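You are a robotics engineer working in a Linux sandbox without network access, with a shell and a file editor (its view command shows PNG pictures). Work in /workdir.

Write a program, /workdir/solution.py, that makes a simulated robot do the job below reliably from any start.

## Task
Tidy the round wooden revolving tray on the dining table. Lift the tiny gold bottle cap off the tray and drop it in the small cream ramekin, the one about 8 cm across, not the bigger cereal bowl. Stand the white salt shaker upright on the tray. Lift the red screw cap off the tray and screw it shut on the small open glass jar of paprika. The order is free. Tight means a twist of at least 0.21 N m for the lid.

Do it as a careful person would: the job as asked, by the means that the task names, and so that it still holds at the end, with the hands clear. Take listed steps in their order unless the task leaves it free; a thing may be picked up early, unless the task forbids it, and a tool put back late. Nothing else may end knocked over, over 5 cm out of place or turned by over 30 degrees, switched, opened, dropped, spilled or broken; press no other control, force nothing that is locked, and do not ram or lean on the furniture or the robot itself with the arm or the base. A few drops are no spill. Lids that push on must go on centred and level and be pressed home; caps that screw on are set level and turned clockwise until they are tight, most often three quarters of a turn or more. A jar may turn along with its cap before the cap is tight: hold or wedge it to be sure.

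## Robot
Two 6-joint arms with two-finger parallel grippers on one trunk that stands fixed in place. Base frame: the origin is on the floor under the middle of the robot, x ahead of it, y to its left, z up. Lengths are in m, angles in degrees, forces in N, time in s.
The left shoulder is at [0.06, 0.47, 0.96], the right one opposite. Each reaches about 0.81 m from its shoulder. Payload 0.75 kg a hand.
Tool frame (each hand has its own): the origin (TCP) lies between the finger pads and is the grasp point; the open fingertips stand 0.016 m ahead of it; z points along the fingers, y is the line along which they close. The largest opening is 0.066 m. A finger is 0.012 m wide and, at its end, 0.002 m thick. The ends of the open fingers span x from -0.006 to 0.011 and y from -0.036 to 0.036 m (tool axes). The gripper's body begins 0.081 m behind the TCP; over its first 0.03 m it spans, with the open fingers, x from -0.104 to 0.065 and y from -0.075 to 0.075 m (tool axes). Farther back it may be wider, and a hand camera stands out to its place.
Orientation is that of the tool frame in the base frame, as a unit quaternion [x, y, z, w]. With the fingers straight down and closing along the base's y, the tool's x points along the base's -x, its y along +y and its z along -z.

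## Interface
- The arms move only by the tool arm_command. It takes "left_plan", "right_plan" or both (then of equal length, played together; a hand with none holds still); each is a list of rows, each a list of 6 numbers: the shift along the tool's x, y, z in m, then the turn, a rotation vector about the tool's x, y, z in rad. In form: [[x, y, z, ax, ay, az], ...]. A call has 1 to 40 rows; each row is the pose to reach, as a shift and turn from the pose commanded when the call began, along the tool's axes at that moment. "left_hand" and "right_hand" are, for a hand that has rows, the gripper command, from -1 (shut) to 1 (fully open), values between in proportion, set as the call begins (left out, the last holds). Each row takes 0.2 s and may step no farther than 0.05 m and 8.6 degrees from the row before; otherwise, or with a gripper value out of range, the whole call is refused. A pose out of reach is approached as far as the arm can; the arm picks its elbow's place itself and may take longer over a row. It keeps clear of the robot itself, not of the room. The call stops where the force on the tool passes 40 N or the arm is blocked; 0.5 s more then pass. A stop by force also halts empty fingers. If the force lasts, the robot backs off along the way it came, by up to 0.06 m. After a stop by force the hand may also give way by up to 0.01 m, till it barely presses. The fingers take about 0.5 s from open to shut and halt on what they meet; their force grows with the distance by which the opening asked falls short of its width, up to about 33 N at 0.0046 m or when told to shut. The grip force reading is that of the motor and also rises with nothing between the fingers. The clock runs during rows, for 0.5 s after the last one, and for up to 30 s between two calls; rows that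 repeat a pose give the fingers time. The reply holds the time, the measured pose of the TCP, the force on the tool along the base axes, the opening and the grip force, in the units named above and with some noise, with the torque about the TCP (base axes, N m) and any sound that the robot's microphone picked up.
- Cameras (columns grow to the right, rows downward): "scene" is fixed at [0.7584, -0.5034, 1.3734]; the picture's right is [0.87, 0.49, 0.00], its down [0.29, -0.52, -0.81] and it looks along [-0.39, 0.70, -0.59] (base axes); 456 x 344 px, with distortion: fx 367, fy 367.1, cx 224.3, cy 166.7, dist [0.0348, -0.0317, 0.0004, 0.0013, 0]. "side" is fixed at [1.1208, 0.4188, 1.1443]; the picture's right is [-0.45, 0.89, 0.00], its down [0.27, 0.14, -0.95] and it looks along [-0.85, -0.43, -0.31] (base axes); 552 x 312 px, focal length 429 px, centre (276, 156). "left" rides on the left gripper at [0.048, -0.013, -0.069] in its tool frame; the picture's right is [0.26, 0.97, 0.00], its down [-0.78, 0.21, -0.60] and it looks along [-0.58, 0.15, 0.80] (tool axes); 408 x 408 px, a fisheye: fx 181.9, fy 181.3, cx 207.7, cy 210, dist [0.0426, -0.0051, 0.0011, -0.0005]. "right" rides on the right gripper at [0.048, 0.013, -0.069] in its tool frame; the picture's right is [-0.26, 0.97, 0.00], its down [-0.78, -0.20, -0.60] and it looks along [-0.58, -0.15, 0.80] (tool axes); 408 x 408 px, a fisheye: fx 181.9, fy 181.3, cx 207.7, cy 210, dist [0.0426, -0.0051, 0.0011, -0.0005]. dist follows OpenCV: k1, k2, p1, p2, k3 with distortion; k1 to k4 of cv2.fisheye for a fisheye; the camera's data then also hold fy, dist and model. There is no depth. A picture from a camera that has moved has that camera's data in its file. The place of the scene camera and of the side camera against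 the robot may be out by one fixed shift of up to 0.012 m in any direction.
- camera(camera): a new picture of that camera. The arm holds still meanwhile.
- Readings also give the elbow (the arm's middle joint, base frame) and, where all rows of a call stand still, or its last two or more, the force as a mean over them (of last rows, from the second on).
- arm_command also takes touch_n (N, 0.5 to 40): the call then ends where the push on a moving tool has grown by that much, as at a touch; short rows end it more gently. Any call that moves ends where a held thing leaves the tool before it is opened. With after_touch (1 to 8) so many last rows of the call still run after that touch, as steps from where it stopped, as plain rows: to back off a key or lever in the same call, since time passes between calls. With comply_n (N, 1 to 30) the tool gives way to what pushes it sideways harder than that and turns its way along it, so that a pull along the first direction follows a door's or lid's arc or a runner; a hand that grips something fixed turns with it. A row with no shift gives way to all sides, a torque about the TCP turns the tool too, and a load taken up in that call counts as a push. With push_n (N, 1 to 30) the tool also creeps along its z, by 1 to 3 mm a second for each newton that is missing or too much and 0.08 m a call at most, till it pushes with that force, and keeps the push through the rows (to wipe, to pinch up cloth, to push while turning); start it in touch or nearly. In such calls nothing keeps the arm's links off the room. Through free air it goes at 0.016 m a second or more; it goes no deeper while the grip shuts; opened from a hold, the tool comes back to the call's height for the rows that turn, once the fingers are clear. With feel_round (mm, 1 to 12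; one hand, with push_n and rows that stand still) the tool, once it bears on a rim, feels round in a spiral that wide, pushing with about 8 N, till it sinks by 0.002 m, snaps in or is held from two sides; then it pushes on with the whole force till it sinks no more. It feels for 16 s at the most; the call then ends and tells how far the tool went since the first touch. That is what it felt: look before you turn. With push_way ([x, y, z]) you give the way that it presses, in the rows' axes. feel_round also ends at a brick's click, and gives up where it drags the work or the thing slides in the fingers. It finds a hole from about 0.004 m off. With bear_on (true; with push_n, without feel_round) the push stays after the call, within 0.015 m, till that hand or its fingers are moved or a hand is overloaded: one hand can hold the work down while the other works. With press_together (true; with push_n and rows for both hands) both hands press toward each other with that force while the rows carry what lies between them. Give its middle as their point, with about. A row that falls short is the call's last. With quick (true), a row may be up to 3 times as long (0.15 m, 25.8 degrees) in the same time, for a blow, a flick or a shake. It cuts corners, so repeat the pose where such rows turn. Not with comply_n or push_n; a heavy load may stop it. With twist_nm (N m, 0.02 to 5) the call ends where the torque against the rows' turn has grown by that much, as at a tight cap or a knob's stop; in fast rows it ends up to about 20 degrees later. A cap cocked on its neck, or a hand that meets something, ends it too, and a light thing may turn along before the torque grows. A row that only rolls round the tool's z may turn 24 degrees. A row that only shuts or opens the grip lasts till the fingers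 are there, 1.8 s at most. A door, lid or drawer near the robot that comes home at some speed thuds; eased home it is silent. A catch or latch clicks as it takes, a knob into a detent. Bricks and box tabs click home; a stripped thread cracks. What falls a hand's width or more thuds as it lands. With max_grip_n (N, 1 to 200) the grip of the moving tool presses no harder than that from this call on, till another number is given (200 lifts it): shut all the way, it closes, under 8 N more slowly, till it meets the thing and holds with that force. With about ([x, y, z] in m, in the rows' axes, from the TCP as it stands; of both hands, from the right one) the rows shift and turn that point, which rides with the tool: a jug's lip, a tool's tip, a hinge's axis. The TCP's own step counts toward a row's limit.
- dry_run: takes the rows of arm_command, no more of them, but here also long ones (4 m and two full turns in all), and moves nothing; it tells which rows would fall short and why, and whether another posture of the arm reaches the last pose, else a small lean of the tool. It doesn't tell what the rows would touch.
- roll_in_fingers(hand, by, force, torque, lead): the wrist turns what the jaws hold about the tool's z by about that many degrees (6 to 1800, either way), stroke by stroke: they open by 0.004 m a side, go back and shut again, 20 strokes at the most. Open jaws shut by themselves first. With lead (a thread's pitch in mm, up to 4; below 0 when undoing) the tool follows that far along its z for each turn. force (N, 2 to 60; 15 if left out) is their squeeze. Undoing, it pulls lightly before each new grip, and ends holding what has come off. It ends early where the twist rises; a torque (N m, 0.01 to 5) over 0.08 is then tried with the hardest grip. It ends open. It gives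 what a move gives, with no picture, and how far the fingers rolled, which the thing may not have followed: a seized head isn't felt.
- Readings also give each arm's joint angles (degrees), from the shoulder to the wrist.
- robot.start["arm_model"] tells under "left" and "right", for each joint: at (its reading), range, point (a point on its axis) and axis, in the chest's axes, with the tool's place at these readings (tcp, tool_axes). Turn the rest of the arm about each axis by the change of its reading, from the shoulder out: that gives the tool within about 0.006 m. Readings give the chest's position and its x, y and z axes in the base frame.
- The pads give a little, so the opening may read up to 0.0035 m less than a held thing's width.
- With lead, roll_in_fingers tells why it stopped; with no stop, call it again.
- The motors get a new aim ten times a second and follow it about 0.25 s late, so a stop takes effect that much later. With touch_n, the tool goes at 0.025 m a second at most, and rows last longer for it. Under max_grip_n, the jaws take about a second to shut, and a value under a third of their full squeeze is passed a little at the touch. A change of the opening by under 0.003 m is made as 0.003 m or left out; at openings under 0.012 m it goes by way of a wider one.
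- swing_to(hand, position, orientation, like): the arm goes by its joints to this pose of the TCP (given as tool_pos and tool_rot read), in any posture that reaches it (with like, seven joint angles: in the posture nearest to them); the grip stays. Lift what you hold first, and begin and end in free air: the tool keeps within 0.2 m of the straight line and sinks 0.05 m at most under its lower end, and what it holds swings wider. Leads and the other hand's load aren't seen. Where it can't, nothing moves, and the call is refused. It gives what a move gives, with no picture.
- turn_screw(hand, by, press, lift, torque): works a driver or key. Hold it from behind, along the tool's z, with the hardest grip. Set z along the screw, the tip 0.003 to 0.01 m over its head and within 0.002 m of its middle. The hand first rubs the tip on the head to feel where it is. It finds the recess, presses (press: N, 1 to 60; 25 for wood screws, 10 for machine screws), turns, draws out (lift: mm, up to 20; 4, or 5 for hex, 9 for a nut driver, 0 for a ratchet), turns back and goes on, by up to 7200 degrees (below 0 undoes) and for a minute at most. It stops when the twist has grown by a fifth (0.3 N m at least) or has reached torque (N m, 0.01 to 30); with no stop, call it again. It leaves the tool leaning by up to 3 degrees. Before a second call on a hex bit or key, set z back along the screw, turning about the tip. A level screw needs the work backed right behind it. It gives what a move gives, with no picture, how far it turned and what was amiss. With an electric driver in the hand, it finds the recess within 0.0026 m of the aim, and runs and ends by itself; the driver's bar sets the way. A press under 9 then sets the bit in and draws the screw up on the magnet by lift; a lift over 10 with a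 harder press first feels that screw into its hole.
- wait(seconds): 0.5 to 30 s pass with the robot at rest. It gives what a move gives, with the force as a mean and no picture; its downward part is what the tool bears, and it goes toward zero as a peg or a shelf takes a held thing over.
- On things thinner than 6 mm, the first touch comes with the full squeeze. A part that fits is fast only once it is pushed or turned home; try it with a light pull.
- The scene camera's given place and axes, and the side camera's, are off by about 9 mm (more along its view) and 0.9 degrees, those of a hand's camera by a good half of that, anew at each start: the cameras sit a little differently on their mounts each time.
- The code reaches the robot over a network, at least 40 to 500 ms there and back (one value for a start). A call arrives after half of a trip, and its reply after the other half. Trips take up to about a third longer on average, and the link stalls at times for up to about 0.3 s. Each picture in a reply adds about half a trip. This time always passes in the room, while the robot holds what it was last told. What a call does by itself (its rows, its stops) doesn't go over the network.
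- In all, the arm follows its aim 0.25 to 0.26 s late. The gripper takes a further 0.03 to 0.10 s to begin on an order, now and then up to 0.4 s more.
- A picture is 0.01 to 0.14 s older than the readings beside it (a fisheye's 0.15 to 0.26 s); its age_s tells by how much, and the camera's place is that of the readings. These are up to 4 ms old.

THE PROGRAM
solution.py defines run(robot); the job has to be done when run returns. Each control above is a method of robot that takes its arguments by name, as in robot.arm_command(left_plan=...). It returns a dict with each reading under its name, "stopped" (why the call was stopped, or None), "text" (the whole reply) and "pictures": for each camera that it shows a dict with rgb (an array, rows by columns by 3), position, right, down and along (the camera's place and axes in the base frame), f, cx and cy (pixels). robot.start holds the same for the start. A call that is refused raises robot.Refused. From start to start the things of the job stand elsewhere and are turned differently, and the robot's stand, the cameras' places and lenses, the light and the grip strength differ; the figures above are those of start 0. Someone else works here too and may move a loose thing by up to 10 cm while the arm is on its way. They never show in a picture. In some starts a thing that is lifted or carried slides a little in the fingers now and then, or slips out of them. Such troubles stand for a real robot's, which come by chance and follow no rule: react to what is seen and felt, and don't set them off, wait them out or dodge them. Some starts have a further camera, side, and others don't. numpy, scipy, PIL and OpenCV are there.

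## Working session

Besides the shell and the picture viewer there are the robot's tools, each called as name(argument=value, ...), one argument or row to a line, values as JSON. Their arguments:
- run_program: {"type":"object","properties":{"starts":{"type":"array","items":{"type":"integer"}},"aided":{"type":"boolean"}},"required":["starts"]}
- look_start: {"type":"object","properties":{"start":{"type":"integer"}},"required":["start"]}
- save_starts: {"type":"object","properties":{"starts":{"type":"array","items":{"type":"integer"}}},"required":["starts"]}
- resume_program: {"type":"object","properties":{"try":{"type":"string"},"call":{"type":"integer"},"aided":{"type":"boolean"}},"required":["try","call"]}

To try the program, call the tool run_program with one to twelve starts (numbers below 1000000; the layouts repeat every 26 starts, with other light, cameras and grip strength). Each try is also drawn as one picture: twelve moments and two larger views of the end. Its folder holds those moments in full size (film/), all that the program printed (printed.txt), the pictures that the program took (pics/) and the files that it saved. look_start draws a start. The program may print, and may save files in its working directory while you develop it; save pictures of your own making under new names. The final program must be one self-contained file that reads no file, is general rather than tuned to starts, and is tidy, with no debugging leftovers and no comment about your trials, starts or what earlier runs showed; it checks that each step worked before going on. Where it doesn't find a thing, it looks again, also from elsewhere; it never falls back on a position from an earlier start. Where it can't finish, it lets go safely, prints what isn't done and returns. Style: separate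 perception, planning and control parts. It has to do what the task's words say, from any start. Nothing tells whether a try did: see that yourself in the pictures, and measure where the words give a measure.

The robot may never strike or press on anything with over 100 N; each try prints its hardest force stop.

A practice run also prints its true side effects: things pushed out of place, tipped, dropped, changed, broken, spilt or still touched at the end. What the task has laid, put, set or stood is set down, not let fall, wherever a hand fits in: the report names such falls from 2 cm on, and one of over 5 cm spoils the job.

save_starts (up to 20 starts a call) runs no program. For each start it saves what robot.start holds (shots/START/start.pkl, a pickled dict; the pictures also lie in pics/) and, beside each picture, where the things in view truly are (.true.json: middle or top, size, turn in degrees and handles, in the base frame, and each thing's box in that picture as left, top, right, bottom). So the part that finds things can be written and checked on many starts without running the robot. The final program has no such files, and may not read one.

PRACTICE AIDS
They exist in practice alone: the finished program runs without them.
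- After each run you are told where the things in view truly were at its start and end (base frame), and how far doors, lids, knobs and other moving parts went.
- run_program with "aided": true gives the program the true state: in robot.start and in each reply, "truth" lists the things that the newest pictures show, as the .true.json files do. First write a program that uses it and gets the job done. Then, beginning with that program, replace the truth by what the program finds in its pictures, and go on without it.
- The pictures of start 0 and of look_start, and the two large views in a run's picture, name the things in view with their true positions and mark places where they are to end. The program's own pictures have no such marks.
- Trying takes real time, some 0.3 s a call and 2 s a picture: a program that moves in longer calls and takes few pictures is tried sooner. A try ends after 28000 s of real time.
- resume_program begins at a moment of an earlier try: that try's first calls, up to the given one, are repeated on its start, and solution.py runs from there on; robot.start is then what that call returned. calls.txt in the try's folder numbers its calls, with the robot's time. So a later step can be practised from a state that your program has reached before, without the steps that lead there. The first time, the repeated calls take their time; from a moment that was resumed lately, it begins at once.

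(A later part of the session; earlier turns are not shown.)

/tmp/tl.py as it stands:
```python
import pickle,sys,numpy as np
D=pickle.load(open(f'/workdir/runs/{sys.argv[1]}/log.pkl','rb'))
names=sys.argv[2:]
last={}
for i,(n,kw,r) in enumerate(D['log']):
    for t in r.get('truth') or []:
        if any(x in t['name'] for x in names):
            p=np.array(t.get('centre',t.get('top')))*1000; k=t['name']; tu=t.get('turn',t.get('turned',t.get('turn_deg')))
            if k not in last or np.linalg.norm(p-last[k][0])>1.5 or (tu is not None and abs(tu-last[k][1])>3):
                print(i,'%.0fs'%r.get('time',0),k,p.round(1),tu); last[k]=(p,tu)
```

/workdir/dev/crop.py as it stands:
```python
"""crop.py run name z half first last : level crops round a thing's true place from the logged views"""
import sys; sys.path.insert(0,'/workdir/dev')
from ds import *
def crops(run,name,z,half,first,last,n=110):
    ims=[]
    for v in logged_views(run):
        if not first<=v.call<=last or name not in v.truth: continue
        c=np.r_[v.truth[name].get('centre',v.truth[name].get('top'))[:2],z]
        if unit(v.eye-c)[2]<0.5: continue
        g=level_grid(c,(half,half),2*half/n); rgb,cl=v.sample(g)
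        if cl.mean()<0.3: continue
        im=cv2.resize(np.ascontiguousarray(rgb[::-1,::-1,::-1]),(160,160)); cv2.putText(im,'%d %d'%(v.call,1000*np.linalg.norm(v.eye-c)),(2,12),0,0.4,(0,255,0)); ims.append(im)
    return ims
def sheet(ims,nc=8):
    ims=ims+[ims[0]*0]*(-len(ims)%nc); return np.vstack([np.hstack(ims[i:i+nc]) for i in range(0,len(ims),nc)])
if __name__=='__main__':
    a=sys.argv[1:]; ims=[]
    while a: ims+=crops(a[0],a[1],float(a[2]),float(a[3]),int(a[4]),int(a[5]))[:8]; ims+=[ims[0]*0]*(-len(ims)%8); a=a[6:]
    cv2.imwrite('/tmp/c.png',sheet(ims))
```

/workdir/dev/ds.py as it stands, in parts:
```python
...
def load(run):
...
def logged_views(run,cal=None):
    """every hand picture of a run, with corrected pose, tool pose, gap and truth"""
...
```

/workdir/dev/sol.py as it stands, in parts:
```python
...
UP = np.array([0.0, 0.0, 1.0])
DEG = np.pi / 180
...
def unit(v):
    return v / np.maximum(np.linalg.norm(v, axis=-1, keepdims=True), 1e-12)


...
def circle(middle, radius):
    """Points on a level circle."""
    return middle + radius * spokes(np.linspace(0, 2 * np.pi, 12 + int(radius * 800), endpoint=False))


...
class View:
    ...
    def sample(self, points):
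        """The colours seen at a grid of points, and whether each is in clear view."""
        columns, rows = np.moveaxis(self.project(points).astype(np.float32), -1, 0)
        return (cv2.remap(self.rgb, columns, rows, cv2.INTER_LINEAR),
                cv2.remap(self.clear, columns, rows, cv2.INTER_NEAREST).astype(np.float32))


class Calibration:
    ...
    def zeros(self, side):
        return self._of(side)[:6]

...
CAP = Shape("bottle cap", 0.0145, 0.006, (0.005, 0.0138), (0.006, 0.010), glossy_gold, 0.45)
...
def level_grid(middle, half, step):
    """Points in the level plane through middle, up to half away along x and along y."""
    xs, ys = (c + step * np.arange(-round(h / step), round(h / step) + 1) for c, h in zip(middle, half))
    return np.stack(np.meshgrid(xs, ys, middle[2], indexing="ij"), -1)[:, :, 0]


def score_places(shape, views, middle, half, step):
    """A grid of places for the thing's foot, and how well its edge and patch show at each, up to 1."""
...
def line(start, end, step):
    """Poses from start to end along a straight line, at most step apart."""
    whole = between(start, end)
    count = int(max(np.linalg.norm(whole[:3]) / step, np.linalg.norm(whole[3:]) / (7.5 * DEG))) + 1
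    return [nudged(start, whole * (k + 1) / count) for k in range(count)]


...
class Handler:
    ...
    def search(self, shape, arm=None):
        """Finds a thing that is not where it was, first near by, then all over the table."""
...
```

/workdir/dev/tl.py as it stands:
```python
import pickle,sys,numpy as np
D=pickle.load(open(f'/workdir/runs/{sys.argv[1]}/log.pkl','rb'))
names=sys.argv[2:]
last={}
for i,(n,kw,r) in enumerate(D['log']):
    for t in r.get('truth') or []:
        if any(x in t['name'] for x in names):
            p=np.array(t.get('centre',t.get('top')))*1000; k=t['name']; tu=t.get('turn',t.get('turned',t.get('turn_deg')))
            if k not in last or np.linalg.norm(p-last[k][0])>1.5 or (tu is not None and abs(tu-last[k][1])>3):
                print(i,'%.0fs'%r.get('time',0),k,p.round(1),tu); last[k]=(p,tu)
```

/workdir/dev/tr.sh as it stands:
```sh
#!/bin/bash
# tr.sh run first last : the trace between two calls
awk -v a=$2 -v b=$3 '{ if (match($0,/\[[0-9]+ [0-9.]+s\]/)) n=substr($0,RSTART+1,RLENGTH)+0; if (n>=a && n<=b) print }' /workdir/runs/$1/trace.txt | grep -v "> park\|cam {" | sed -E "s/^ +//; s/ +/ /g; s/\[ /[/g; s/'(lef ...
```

```bash
cd /workdir; cat > dev/seats.py <<'E'
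import sys,re,pickle,glob,numpy as np
np.set_printoptions(precision=1,suppress=True)
for r in sorted(glob.glob('/workdir/runs/'+sys.argv[1])):
    try: D=pickle.load(open(r+'/log.pkl','rb'))
    except Exception: continue
    T={}; TT=[]
    for n,kw,x in D['log']:
        for t in x.get('truth') or []: T[t['name']]=t
        TT.append(dict(T))
    L=open(r+'/trace.txt').read().split('\n'); o=[]; seat=None; last=None; he=dict(D['extra'])
    for l in L:
        m=re.search(r'lid_from_above\(P\[([^\]]*)\]\) -> P\[([^\]]*)\]',l)
        if m: fit=np.array(m.group(2).split(),float)-np.array(m.group(1).split(),float)
        m=re.search(r'= aim_at_mouth -> .*P\[([^\]]*)\]',l)
        if m: seat=float(m.group(1).split()[2]); last=None; continue
        m=re.search(r'\[(\d+) [\d.]+s\] arm\d+ +([lr]) p\[([^\]]*)\]',l)
        if seat is not None:
            z=float(m.group(3).split()[2]) if m else None
            if last and ('withdraw' in l or 'TROUBLE' in l or (m and z>last[1]+8)):
                t=TT[last[0]]; e=(np.array(t['lid']['centre'])-t['spice jar']['centre'])*1000 if t else np.zeros(3)
                o.append('dz %.1f fitz %.1f felt %.1f true %s'%(last[1]-seat+fit[2],fit[2],1000*he[last[0]]['left' if last[2]=='l' else 'right'],e)); seat=None
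            elif m: last=(int(m.group(1)),z,m.group(2))
    print(r.split('/')[-1],' | '.join(o))
E
python3 dev/seats.py '02[0-6]_*'; dev/tr.sh 026_start17 84 96 100 | grep -v "^> \(travel\|withdraw\)";  dev/tr.sh 026_start17 105 200 110 | grep -v "^> \(travel\|withdraw\)" | grep "turn_tray\|best_place\|TROUBLE\|approach ->\|arm1[0-9] .*g[34]\.\|STOP"; python3 dev/tl.py 026_start17 'bottle cap' 'middle of' | tail -22
```

```text
[84 128.0s] arm3 l p[292.2 179.8 117.4] t0 y160 l0 F[2 -4 7] T0.09 g53.9 
[85 129.2s] arm3 l p[291.6 180.8 109.6] t0 y160 l0 F[3 -3 7] T0.04 g53.9 
[86 130.8s] arm2 {h: -1.0} l p[291.5 180.7 109.1] t0 y160 l-0 F[5 -6 10] T0.09 g41.2 
[87 131.6s] arm1 l p[291.8 180.6 109.1] t-0 y160 l-0 F[5 -5 19] T0.14 g41.2 
[88 132.6s] arm2 l p[291.4 179. 107.8] t-0 y147 l-0 F[-2 -1 14] T0.68 g41.2 
> let_go()
[89 133.4s] arm1 l p[291.7 178.8 107.9] t-0 y146 l-0 F[0 0 1] T0.01 g41.2 
[90 134.5s] arm2 {h: 0.82} l p[291.7 178.8 108. ] t-0 y147 l-0 F[0 1 -1] T-0.02 g60.1 
[91 136.3s] arm6 l p[291.4 179.2 165.1] t0 y146 l-0 F[-2 2 -9] T-0.05 g60.1 
[92 137.5s] arm2 {h: 1.0} l p[291.7 178.9 166.5] t-0 y146 l-0 F[2 -3 -6] T0.02 g66.0 
[93 138.3s] arm1 r p[292.6 173.4 74.7] t85 y15 l0 F[-2 -4 3] T0.05 g41.8 
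[94 139.4s] arm2 {h: 0.82} r p[293.5 173. 74.4] t85 y15 l0 F[0 2 1] T-0.11 g59.8 
[95 141.0s] arm5 r p[291.1 118.9 94.2] t84 y17 l0 F[7 13 -12] T-0.14 g59.8 
[96 142.0s] arm2 {h: 1.0} r p[291.9 117.8 94.9] t84 y17 l0 F[7 12 -11] T0.05 g65.7 
= best_place(bottle cap) -> ([540. 310. 0.] 0.282) err [-86. 372.]
= best_place(bottle cap) -> ([542. 307. 0.] 0.283) err [-84. 369.]
= best_place(bottle cap) -> ([543. 310. 0.] 0.288) err [-83. 372.]
= best_place(bottle cap) -> ([628. -62. 27.] 0.411) err [2. -0.]
> turn_tray(-1.571)
[148 220.0s] arm14 l p[581.4 130.9 45.3] t15 y0 l-0 F[-24 14 8] T-0.05 g3.4 
= best_place(bottle cap) -> ([480. -11. 27.] 0.658) err [-7. -5.]
= best_place(bottle cap) -> ([480. -10. 27.] 0.622) err [-7. -4.]
= approach -> Choice(45 left t30 y-51)
TROUBLE in pick(bottle cap): the fingers missed the bottle cap
= best_place(bottle cap) -> ([487. -34. 27.] 0.629) err [-7. -4.]
> turn_tray(-1.316)
[177 264.7s] arm12 l p[558.3 127.3 43.9] t12 y-0 l-0 F[-21 13 10] T-0.06 g4.7 
= best_place(bottle cap) -> ([472. 98. 27.] 0.714) err [-7. -5.]
= best_place(bottle cap) -> ([471. 96. 27.] 0.748) err [-8. -7.]
= best_place(bottle cap) -> ([468. 96. 27.] 0.718) err [-11. -7.]
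= approach -> Choice(11 left t0 y15)
[195 285.4s] arm4 l p[465. 94.8 72.3] t0 y15 l0 F[-2 2 0] T-0.01 g0.0 STOP stopped in row 4 (left hand): the h
TROUBLE in travel(left P[340. 352. 109.]): a move was stopped (stopped in row 4 (left hand): the held thing le
TROUBLE in approach(bottle cap): no hand gets at the bottle cap
TROUBLE in approach(bottle cap): no hand gets at the bottle cap
> turn_tray_back()
> turn_tray(1.571)
0 0s bottle cap [615. -65. 780.] None
0 0s middle of the revolving tray [589.  47. 777.] None
39 69s bottle cap [619. -64. 780.] None
40 70s bottle cap [626. -62. 780.] None
147 217s bottle cap [628. -62. 780.] None
148 220s bottle cap [487.  -6. 780.] None
160 235s bottle cap [487.  -8. 780.] None
161 236s bottle cap [487. -21. 780.] None
162 237s bottle cap [496. -33. 780.] None
163 239s bottle cap [494. -30. 780.] None
177 265s bottle cap [480. 104. 780.] None
193 282s bottle cap [479. 102. 780.] None
194 283s bottle cap [481.  97. 780.] None
195 285s bottle cap [584.  26. 780.] None
206 308s bottle cap [610.  40. 780.] None
217 324s bottle cap [604.  64. 780.] NoneTraceback (most recent call last):
  File "/workdir/dev/seats.py", line 21, in <module>
    o.append('dz %.1f fitz %.1f felt %.1f true %s'%(last[1]-seat+fit[2],fit[2],1000*he[last[0]]['left' if last[2]=='l' else 'right'],e)); seat=None
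                                                                 ^^^
NameError: name 'fit' is not defined
```

```bash
cd /workdir; sed -i "s/o=\[\]; seat=None; last=None;/o=[]; seat=None; last=None; fit=np.zeros(3);/" dev/seats.py; python3 dev/seats.py '02[3-6]_*'; dev/tr.sh 026_start17 152 164 110 | grep -v "^> \(travel\|withdraw\)"; dev/tr.sh 026_start17 180 195 110 | grep -v "^> \(travel\|withdraw\)"; rm -f /tmp/c.png; python3 dev/crop.py 026_start17 'bottle cap' 0.032 0.04 100 196
```

```text
023_start7 
024_start3 
025_start3 dz -7.4 fitz 1.7 felt 0.6 true [ 0.  1. 48.]
025_start7 dz -0.7 fitz -0.5 felt -0.8 true [ 0.  0. 59.] | dz -11.4 fitz -0.3 felt -0.8 true [ 0. -1. 48.]
026_start1 dz -2.7 fitz -0.9 felt -0.6 true [ 1.  1. 59.] | dz -2.9 fitz -1.1 felt -0.6 true [ 0.  0. 59.] | dz 0.2 fitz -0.9 felt -0.6 true [ 3.  0. 62.] | dz -13.5 fitz -0.6 felt -0.6 true [ 0.  0. 48.]
026_start10 dz -7.8 fitz 1.5 felt -1.6 true [ 0.  0. 48.]
026_start11 dz -9.4 fitz 0.6 felt -1.8 true [ 2. -1. 48.]
026_start17 dz -9.2 fitz -3.3 felt 3.9 true [ 2.  0. 59.] | dz -9.8 fitz -3.6 felt 3.9 true [ 2. -1. 59.]
026_start19 dz 2.0 fitz 1.1 felt -1.3 true [ 2.  1. 59.] | dz -2.4 fitz -1.2 felt -1.3 true [ 0.  0. 57.] | dz 0.6 fitz -1.1 felt -1.3 true [ 3.  0. 60.] | dz -2.2 fitz -1.0 felt -1.3 true [-1. -1. 58.] | dz -0.5 fitz -1.1 felt -1.3 true [ 3.  2. 59.] | dz -0.1 fitz -0.9 felt -1.3 true [ 1. -1. 59.] | dz 0.9 fitz -1.2 felt -1.3 true [ 1.  1. 61.] | dz -0.6 fitz -1.1 felt -1.3 true [ 2.  0. 59.] | dz 0.1 fitz -0.8 felt -1.3 true [ 4.  1. 59.] | dz -11.4 fitz -0.7 felt -1.3 true [ 1.  1. 48.]
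026_start21 dz -13.3 fitz -0.6 felt 0.5 true [ 0.  0. 48.]
026_start22 dz -7.4 fitz 2.3 felt -0.8 true [ 0. -1. 48.]
026_start6 
= best_place(bottle cap) -> ([480. -11. 27.] 0.658) err [-7. -5.]
[153 227.6s] arm4 l p[479.7 -6.9 84.2] t30 y-50 l0 F[7 -7 5] T-0.02 g66.0 
= best_place(bottle cap) -> ([480. -10. 27.] 0.622) err [-7. -4.]
= approach -> Choice(45 left t30 y-51)
[155 229.1s] arm2 {h: 0.3} l p[479.4 -6.8 83. ] t30 y-50 l0 F[-6 3 4] T-0.04 g43.1 
[156 230.4s] arm4 l p[479.4 -3.9 59.8] t30 y-50 l0 F[6 -6 5] T-0.04 g43.1 
[157 231.6s] arm3 l p[481.3 -4.9 51.3] t30 y-50 l0 F[-25 20 3] T-0.04 g43.1 
[158 232.6s] arm2 l p[481. -3.6 47.8] t30 y-51 l0 F[-4 2 3] T-0.02 g43.1 
[159 233.6s] arm2 l p[480.5 -3.5 44.8] t30 y-51 l-0 F[-4 3 7] T-0.00 g43.1 
[160 234.6s] arm2 l p[481.3 -4.2 44.5] t30 y-51 l0 F[3 -3 7] T0.02 g42.8 
[161 235.7s] arm2 {h: -1.0} l p[483.2 -2.8 43.5] t30 y-51 l0 F[-6 6 7] T0.05 g0.0 
[162 236.9s] arm2 {h: 0.3} l p[477.9 -7.8 43.6] t30 y-51 l0 F[4 -6 7] T-0.03 g42.8 
[163 238.7s] arm6 l p[479.1 11.2 97.2] t30 y-52 l-0 F[23 -19 -6] T-0.00 g43.1 
[164 239.8s] arm2 {h: 1.0} l p[478.9 12.6 97.5] t30 y-52 l-0 F[23 -20 -5] T0.04 g66.0 
TROUBLE in pick(bottle cap): the fingers missed the bottle cap
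> let_go()
[180 269.5s] arm5 l p[490.6 120.6 133.2] t-0 y0 l0 F[-3 3 -9] T-0.04 g65.7 
= best_place(bottle cap) -> ([472. 98. 27.] 0.714) err [-7. -5.]
[182 271.5s] arm4 l p[472.5 96.2 135.8] t1 y15 l-0 F[24 -22 0] T-0.02 g65.7 
= best_place(bottle cap) -> ([471. 96. 27.] 0.748) err [-8. -7.]
[184 273.4s] arm4 l p[470.5 96.4 84.4] t-0 y15 l0 F[6 -4 6] T0.10 g65.7 
= best_place(bottle cap) -> ([468. 96. 27.] 0.718) err [-11. -7.]
= approach -> Choice(11 left t0 y15)
[186 274.8s] arm2 {h: 0.3} l p[470. 96.3 82.9] t-0 y15 l0 F[2 0 4] T0.09 g42.5 
[187 276.2s] arm4 l p[467.8 96.2 60.2] t-0 y15 l0 F[6 -6 5] T-0.05 g42.5 
[188 277.4s] arm3 l p[467.7 96.3 54.2] t-0 y15 l0 F[6 -5 5] T-0.03 g42.5 
[189 278.4s] arm2 l p[467.6 96.1 51.5] t-0 y15 l0 F[4 -4 6] T0.06 g42.5 
[190 279.4s] arm2 l p[467.5 96.3 46.1] t-0 y15 l0 F[7 -6 4] T0.08 g42.5 
[191 280.3s] arm2 l p[467.4 96.2 43.9] t-0 y15 l0 F[3 -1 5] T0.05 g42.5 
[192 281.3s] arm2 l p[467.6 96.1 41.7] t-0 y15 l0 F[3 -3 5] T0.07 g42.5 
[193 282.3s] arm2 l p[467.7 95.8 41.2] t-0 y15 l0 F[12 -12 11] T0.16 g42.8 
[194 283.4s] arm2 {h: -1.0} l p[466.1 94.4 43. ] t0 y15 l-0 F[-3 1 10] T0.07 g22.3 
= pick -> Choice(11 left t0 y15)
[195 285.4s] arm4 l p[465. 94.8 72.3] t0 y15 l0 F[-2 2 0] T-0.01 g0.0 STOP stopped in row 4 (left hand): the h
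TROUBLE in travel(left P[340. 352. 109.]): a move was stopped (stopped in row 4 (left hand): the held thing le
> let_go()
```

View /tmp/c.png

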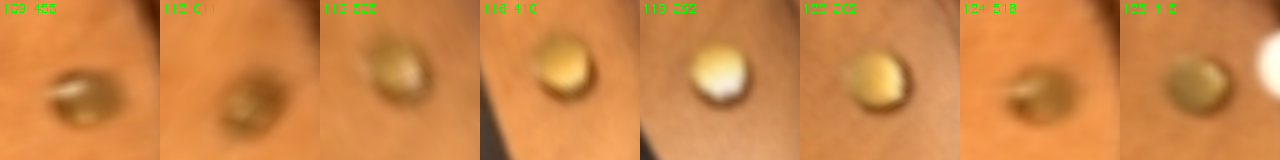

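```bash
cd /workdir; cat > /tmp/v.py <<'E'
import sys; sys.path.insert(0,'/workdir/dev')
from ds import *
V={v.call:v for v in logged_views('026_start17')}; ims=[]
for c in (152,154,183,185):
    v=V[c]; t=np.r_[v.truth['bottle cap']['centre'][:2],0.027]
    g,s=score_places(CAP,[v],t,(0.03,0.03),0.0005); p=g.reshape(-1,3)[s.argmax()]; print(c,(p-t)*1000,s.max())
    G=level_grid(p+0.005*UP,(0.03,0.03),0.0002); rgb,cl=v.sample(G); im=np.ascontiguousarray(rgb[...,::-1]); im[cl==0]//=2
    for a in np.arange(0,360,12): cv2.circle(im,(int(150+69*np.cos(a*DEG)),int(150+69*np.sin(a*DEG))),1,(0,255,0),-1)
    e=unit((v.eye-p)[:2]); cv2.line(im,(150,150),(int(150+40*e[1]),int(150+40*e[0])),(255,0,0),1)
    ims.append(im)
cv2.imwrite('/tmp/c.png',np.hstack(ims))
E
rm -f /tmp/c.png; python3 /tmp/v.py
```

```text
152 [-7.  -7.5  0. ] 0.5876235039718893
154 [-7.5 -7.5  0. ] 0.5733143988073695
183 [-6.5 -7.   0. ] 0.7306146224001138
185 [-9.5 -6.5  0. ] 0.68295618513595
```

View /tmp/c.png

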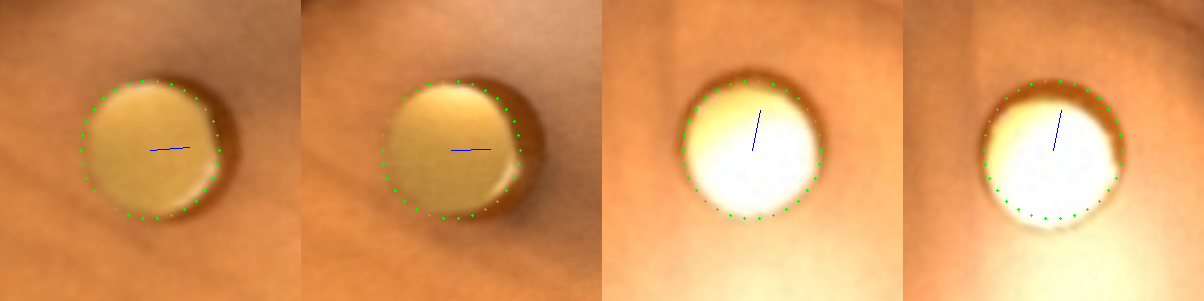

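```bash
cd /workdir; f='^> \(travel\|withdraw\)'; echo -- 19; dev/tr.sh 026_start19 274 296 110 | grep -v "$f" | head -24; python3 dev/tl.py 026_start19 'salt' | head; echo -- 11; dev/tr.sh 026_start11 166 180 110 | grep -v "$f"; python3 dev/tl.py 026_start11 'salt' | tail -4; echo -- 1;  dev/tr.sh 026_start1 39 46 110 | grep -v "$f"; python3 dev/tl.py 026_start1 'bottle cap'
```

```text
-- 19
[274 432.6s] arm5 r p[541.2 48.8 176.3] t42 y-5 l0 F[-3 -2 -9] T0.02 g65.9 
= gold_share([568. 75. 0.]) -> 0.048
> turn_tray_back()
> stand_shaker()
> pick(salt shaker)
> approach(salt shaker)
[276 436.8s] arm15 r p[428.2 -358.7 175.9] t1 y40 l-1 F[13 5 -3] T-0.03 g65.9 
= best_place(salt shaker) -> ([428. -356. 0.] 0.844) err [-4. 3.]
= approach -> Choice(2 right t0 y40)
[278 438.8s] arm5 r p[429.3 -356.2 118.4] t0 y40 l-0 F[2 0 5] T-0.03 g65.9 
[279 440.2s] arm4 r p[427.9 -355.4 85.3] t0 y40 l-0 F[4 0 6] T0.03 g65.9 
[280 441.5s] arm3 r p[428.4 -357. 70.4] t0 y40 l-0 F[4 1 6] T0.08 g65.9 
[281 442.8s] arm3 r p[427.6 -355.1 60.5] t0 y40 l-0 F[4 0 7] T0.10 g65.9 
[282 444.2s] arm2 {h: -1.0} r p[426.6 -354.6 58.7] t0 y39 l0 F[0 0 3] T0.04 g0.0 
[283 445.7s] arm2 {h: 1.0} r p[426.6 -354.8 58.5] t0 y39 l0 F[2 0 4] T-0.03 g65.7 
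[284 447.5s] arm6 r p[429.5 -353. 124.2] t1 y40 l-0 F[-1 0 -9] T0.02 g65.7 
TROUBLE in pick(salt shaker): the fingers missed the salt shaker
> let_go()
[285 450.2s] arm10 r p[308.2 -473.3 333. ] t1 y1 l-0 F[1 1 -10] T0.04 g65.7 
> stand_shaker()
> pick(salt shaker)
> approach(salt shaker)
[286 453.1s] arm10 r p[426. -357.3 162.9] t-1 y45 l0 F[-13 -5 -1] T-0.04 g65.7 
= best_place(salt shaker) -> ([381. -379. 0.] 0.880) err [-6. 3.]
0 0s salt shaker [ 432. -359.  791.] None
278 439s salt shaker [ 387. -382.  791.] None
295 465s salt shaker [ 388. -381.  849.] None
296 468s salt shaker [ 451. -160.  848.] None
297 469s salt shaker [ 451. -160.  837.] None
298 471s salt shaker [ 451. -163.  829.] None
299 472s salt shaker [ 450. -163.  826.] None
301 474s salt shaker [ 451. -163.  822.] None
302 475s salt shaker [ 450. -163.  819.] None
-- 11
[166 289.1s] arm2 r p[489.8 141.5 84.9] t66 y15 l-0 F[-11 -13 11] T0.06 g27.7 
[167 290.3s] arm2 r p[490.3 142.2 84.9] t66 y15 l-0 F[-11 -14 12] T0.08 g27.7 
[168 291.6s] arm2 {h: 1.0} r p[490.3 142.1 83.9] t66 y15 l-0 F[-13 -14 10] T-0.06 g65.5 
[169 293.6s] arm6 r p[477.5 103.5 132.5] t66 y16 l-0 F[14 19 -11] T0.05 g65.5 
> confirm(salt shaker right [522. 188. 27.] 0.072)
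[170 295.6s] arm6 r p[472.7 94.7 179.5] t42 y16 l-0 F[-20 -26 -3] T-0.01 g65.5 
= best_place(salt shaker) -> ([480. 50. 27.] 0.264) err [-12. -83.]
> look_round(salt shaker right)
[172 298.7s] arm8 r p[371.7 -27.4 232.6] t1 y-1 l-0 F[0 -1 -8] T0.03 g65.5 
= best_place(salt shaker) -> ([452.3 -15.1 0. ] 0.264) err [-39.7 -148.1]
[174 302.5s] arm12 r p[370.6 -23.5 223.2] t-0 y70 l0 F[-3 -4 1] T-0.04 g65.5 
= best_place(salt shaker) -> ([452.3 -15.1 0. ] 0.167) err [-39.7 -148.1]
[176 307.9s] arm20 r p[373.1 -26.2 230.1] t0 y-70 l0 F[-8 -13 -8] T0.07 g65.5 
= best_place(salt shaker) -> ([439.3 6.9 0. ] 0.262) err [-52.7 -126.1]
= look_round -> False
= confirm -> False
TROUBLE in stand_shaker(): the salt shaker does not stand on the tray
> let_go()
[178 312.8s] arm18 r p[304.5 -468.7 334.6] t1 y-0 l-0 F[10 2 3] T0.01 g65.5 
> stand_shaker()
> pick(salt shaker)
> approach(salt shaker)
[179 316.6s] arm14 l p[491.5 144.3 191.5] t-0 y0 l0 F[-20 16 -5] T-0.04 g65.5 
= best_place(salt shaker) -> ([493. 132. 27.] 0.682) err [1. -1.]
191 333s salt shaker [523. 189. 828.] None
192 334s salt shaker [523. 189. 822.] None
193 335s salt shaker [524. 188. 820.] None
194 337s salt shaker [524. 188. 818.] None
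-- 1
[39 70.1s] arm2 r p[402.2 -121. 42.8] t7 y0 l0 F[3 3 11] T-0.07 g54.1 
[40 71.8s] arm2 {h: -1.0} r p[404. -122.6 43.4] t7 y1 l-0 F[0 -3 9] T-0.03 g37.4 
= pick -> Choice(25 right t6 y0)
> aim_at_mouth(right)
[41 73.3s] arm4 r p[402.2 -124.5 56.5] t5 y0 l-0 F[-2 -2 -9] T-0.02 g37.4 
[42 76.3s] arm12 r p[381.2 70.6 142.6] t11 y-54 l18 F[-16 -27 -4] T-0.01 g37.4 
[43 77.6s] arm3 r p[380.7 71.8 146.5] t11 y-54 l18 F[-3 -7 -8] T0.03 g37.4 
= best_place(jar) -> ([318. 63. 0.] 0.723) err [0. 4.]
= jar_axis([318. 63. 0.]) -> [318.4 62.8 0. ]
TROUBLE in aim_at_mouth(right): the hand with the red cap does not get at the jar
> let_go()
> set_down(right [401. -121. 27.])
[45 80.8s] arm11 r p[400.9 -121. 76. ] t6 y-0 l0 F[15 15 -5] T-0.10 g37.4 
[46 82.0s] arm3 r p[401.1 -122.3 63.4] t6 y0 l-0 F[3 3 6] T-0.05 g37.4 
0 0s bottle cap [ 479. -226.  780.] None
40 72s bottle cap [ 477. -227.  780.] None
174 266s bottle cap [ 420. -225.  780.] None
186 289s bottle cap [ 482. -222.  780.] None
```

```bash
cd /workdir; python3 - <<'E'
import pickle
for run,c in (('026_start22',100),('026_start11',97)):
    D=pickle.load(open(f'runs/{run}/log.pkl','rb')); st={}
    for n,kw,r in D['log'][:c+1]: st.update(r)
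    print(run,st['left_joint angles'],st['left_tool_pos'],st['right_joint angles'],st['right_tool_pos'])
E
grep -B12 -m1 "refused" runs/026_start22/trace.txt | sed -E "s/^ +//; s/ +/ /g" | cut -c1-120; rm -f /tmp/b.png; python3 dev/beside.py 026_start10 026_start21 026_start22 026_start1 026_start19 026_start17 026_start11 > /tmp/o.txt; python3 - <<'E'
import re,numpy as np
np.set_printoptions(precision=1,suppress=True)
for l in open('/tmp/o.txt'):
    v=[np.array(x.split(),float) for x in re.findall(r'\[([^\]]*)\]',l)]
    if len(v)<5: print(l[:60]); continue
    e,f,t,eye,tool=v; d=(e-eye)*[1,1,0]; d/=np.linalg.norm(d); s=f-e; print(l.split()[:2],'range %.1f side %.1f up %.1f'%(s@d,np.cross(d,s)[2],s[2]))
E
python3 -c "
import cv2; im=cv2.imread('/tmp/b.png'); im=im[::360*1][:0] if 0 else im; cv2.imwrite('/tmp/b.png',cv2.resize(im,None,fx=.6,fy=.6,interpolation=cv2.INTER_AREA)); print(im.shape)"
```

```text
026_start22 [-0.3, -22.4, 0.0, 107.6, 3.5, 94.6, 3.6] [0.3005, 0.4592, 1.0859] [-0.4, -19.3, 0.0, 107.2, -0.4, 93.9, -2.6] [0.3107, -0.4729, 1.0739]
026_start11 [1.4, -22.2, 0.0, 107.5, -3.9, 91.7, -0.3] [0.3117, 0.4777, 1.0857] [69.1, 43.5, 0.0, 76.2, -33.5, -28.5, 25.2] [0.2618, 0.2048, 0.9704]
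> withdraw(right 0.060)
[96 153.4s] arm2 {'right_hand': 0.82} r p[255.7 249. 72.8] t85 y14 l-0 F[ -3 -11 2] T0.06 g60.0 
[97 155.2s] arm6 r p[255.1 200.8 102.2] t85 y14 l-0 F[ 8 21 -12] T0.07 g60.0 
[98 156.4s] arm2 {'right_hand': 1.0} r p[255.2 200.8 103.6] t85 y14 l-0 F[ 6 19 -12] T-0.10 g66.0 
> park(left)
> park(right)
[99 158.7s] arm8 r p[255.9 199.9 223.5] t85 y14 l-0 F[ -1 -2 -10] T-0.07 g66.0 
[100 161.9s] swi {'hand': 'right'} r p[ 314.4 -468.7 324.8] t-1 y-1 l0 F[13 1 6] T-0.06 g66.0 
> close_jar()
> hold_jar()
= station(12) -> Choice(8 right t85 y15)
> park(left)
! swing_to refused: it found no way there; nothing moved
['026_start10', '76'] range -1.9 side -1.6 up -3.0
['026_start10', '90'] range 3.3 side -1.4 up -0.5
['026_start10', '104'] range 2.7 side -1.7 up -0.5
['026_start10', '118'] range 8.1 side -0.5 up 1.0
['026_start21', '96'] range 10.3 side 4.5 up -1.0
['026_start21', '110'] range 12.4 side 5.4 up -1.5
['026_start21', '123'] range 10.3 side 4.6 up -1.5
['026_start22', '76'] range 13.0 side 17.7 up 1.0
['026_start22', '90'] range 10.8 side 18.0 up -1.0
['026_start22', '104'] range 10.5 side 17.4 up -1.0
['026_start1', '117'] range 5.3 side -0.9 up -2.5
['026_start19', '171'] range 9.6 side -3.0 up 0.5
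['026_start17', '73'] range -7.3 side -6.8 up 6.5
['026_start11', '76'] range 17.1 side 13.1 up -2.5
['026_start11', '89'] range 21.6 side 15.5 up -1.5
['026_start11', '103'] range 21.3 side 15.9 up -1.5
['026_start11', '116'] range 21.0 side 15.5 up -1.5
(1800, 1440, 3)
```

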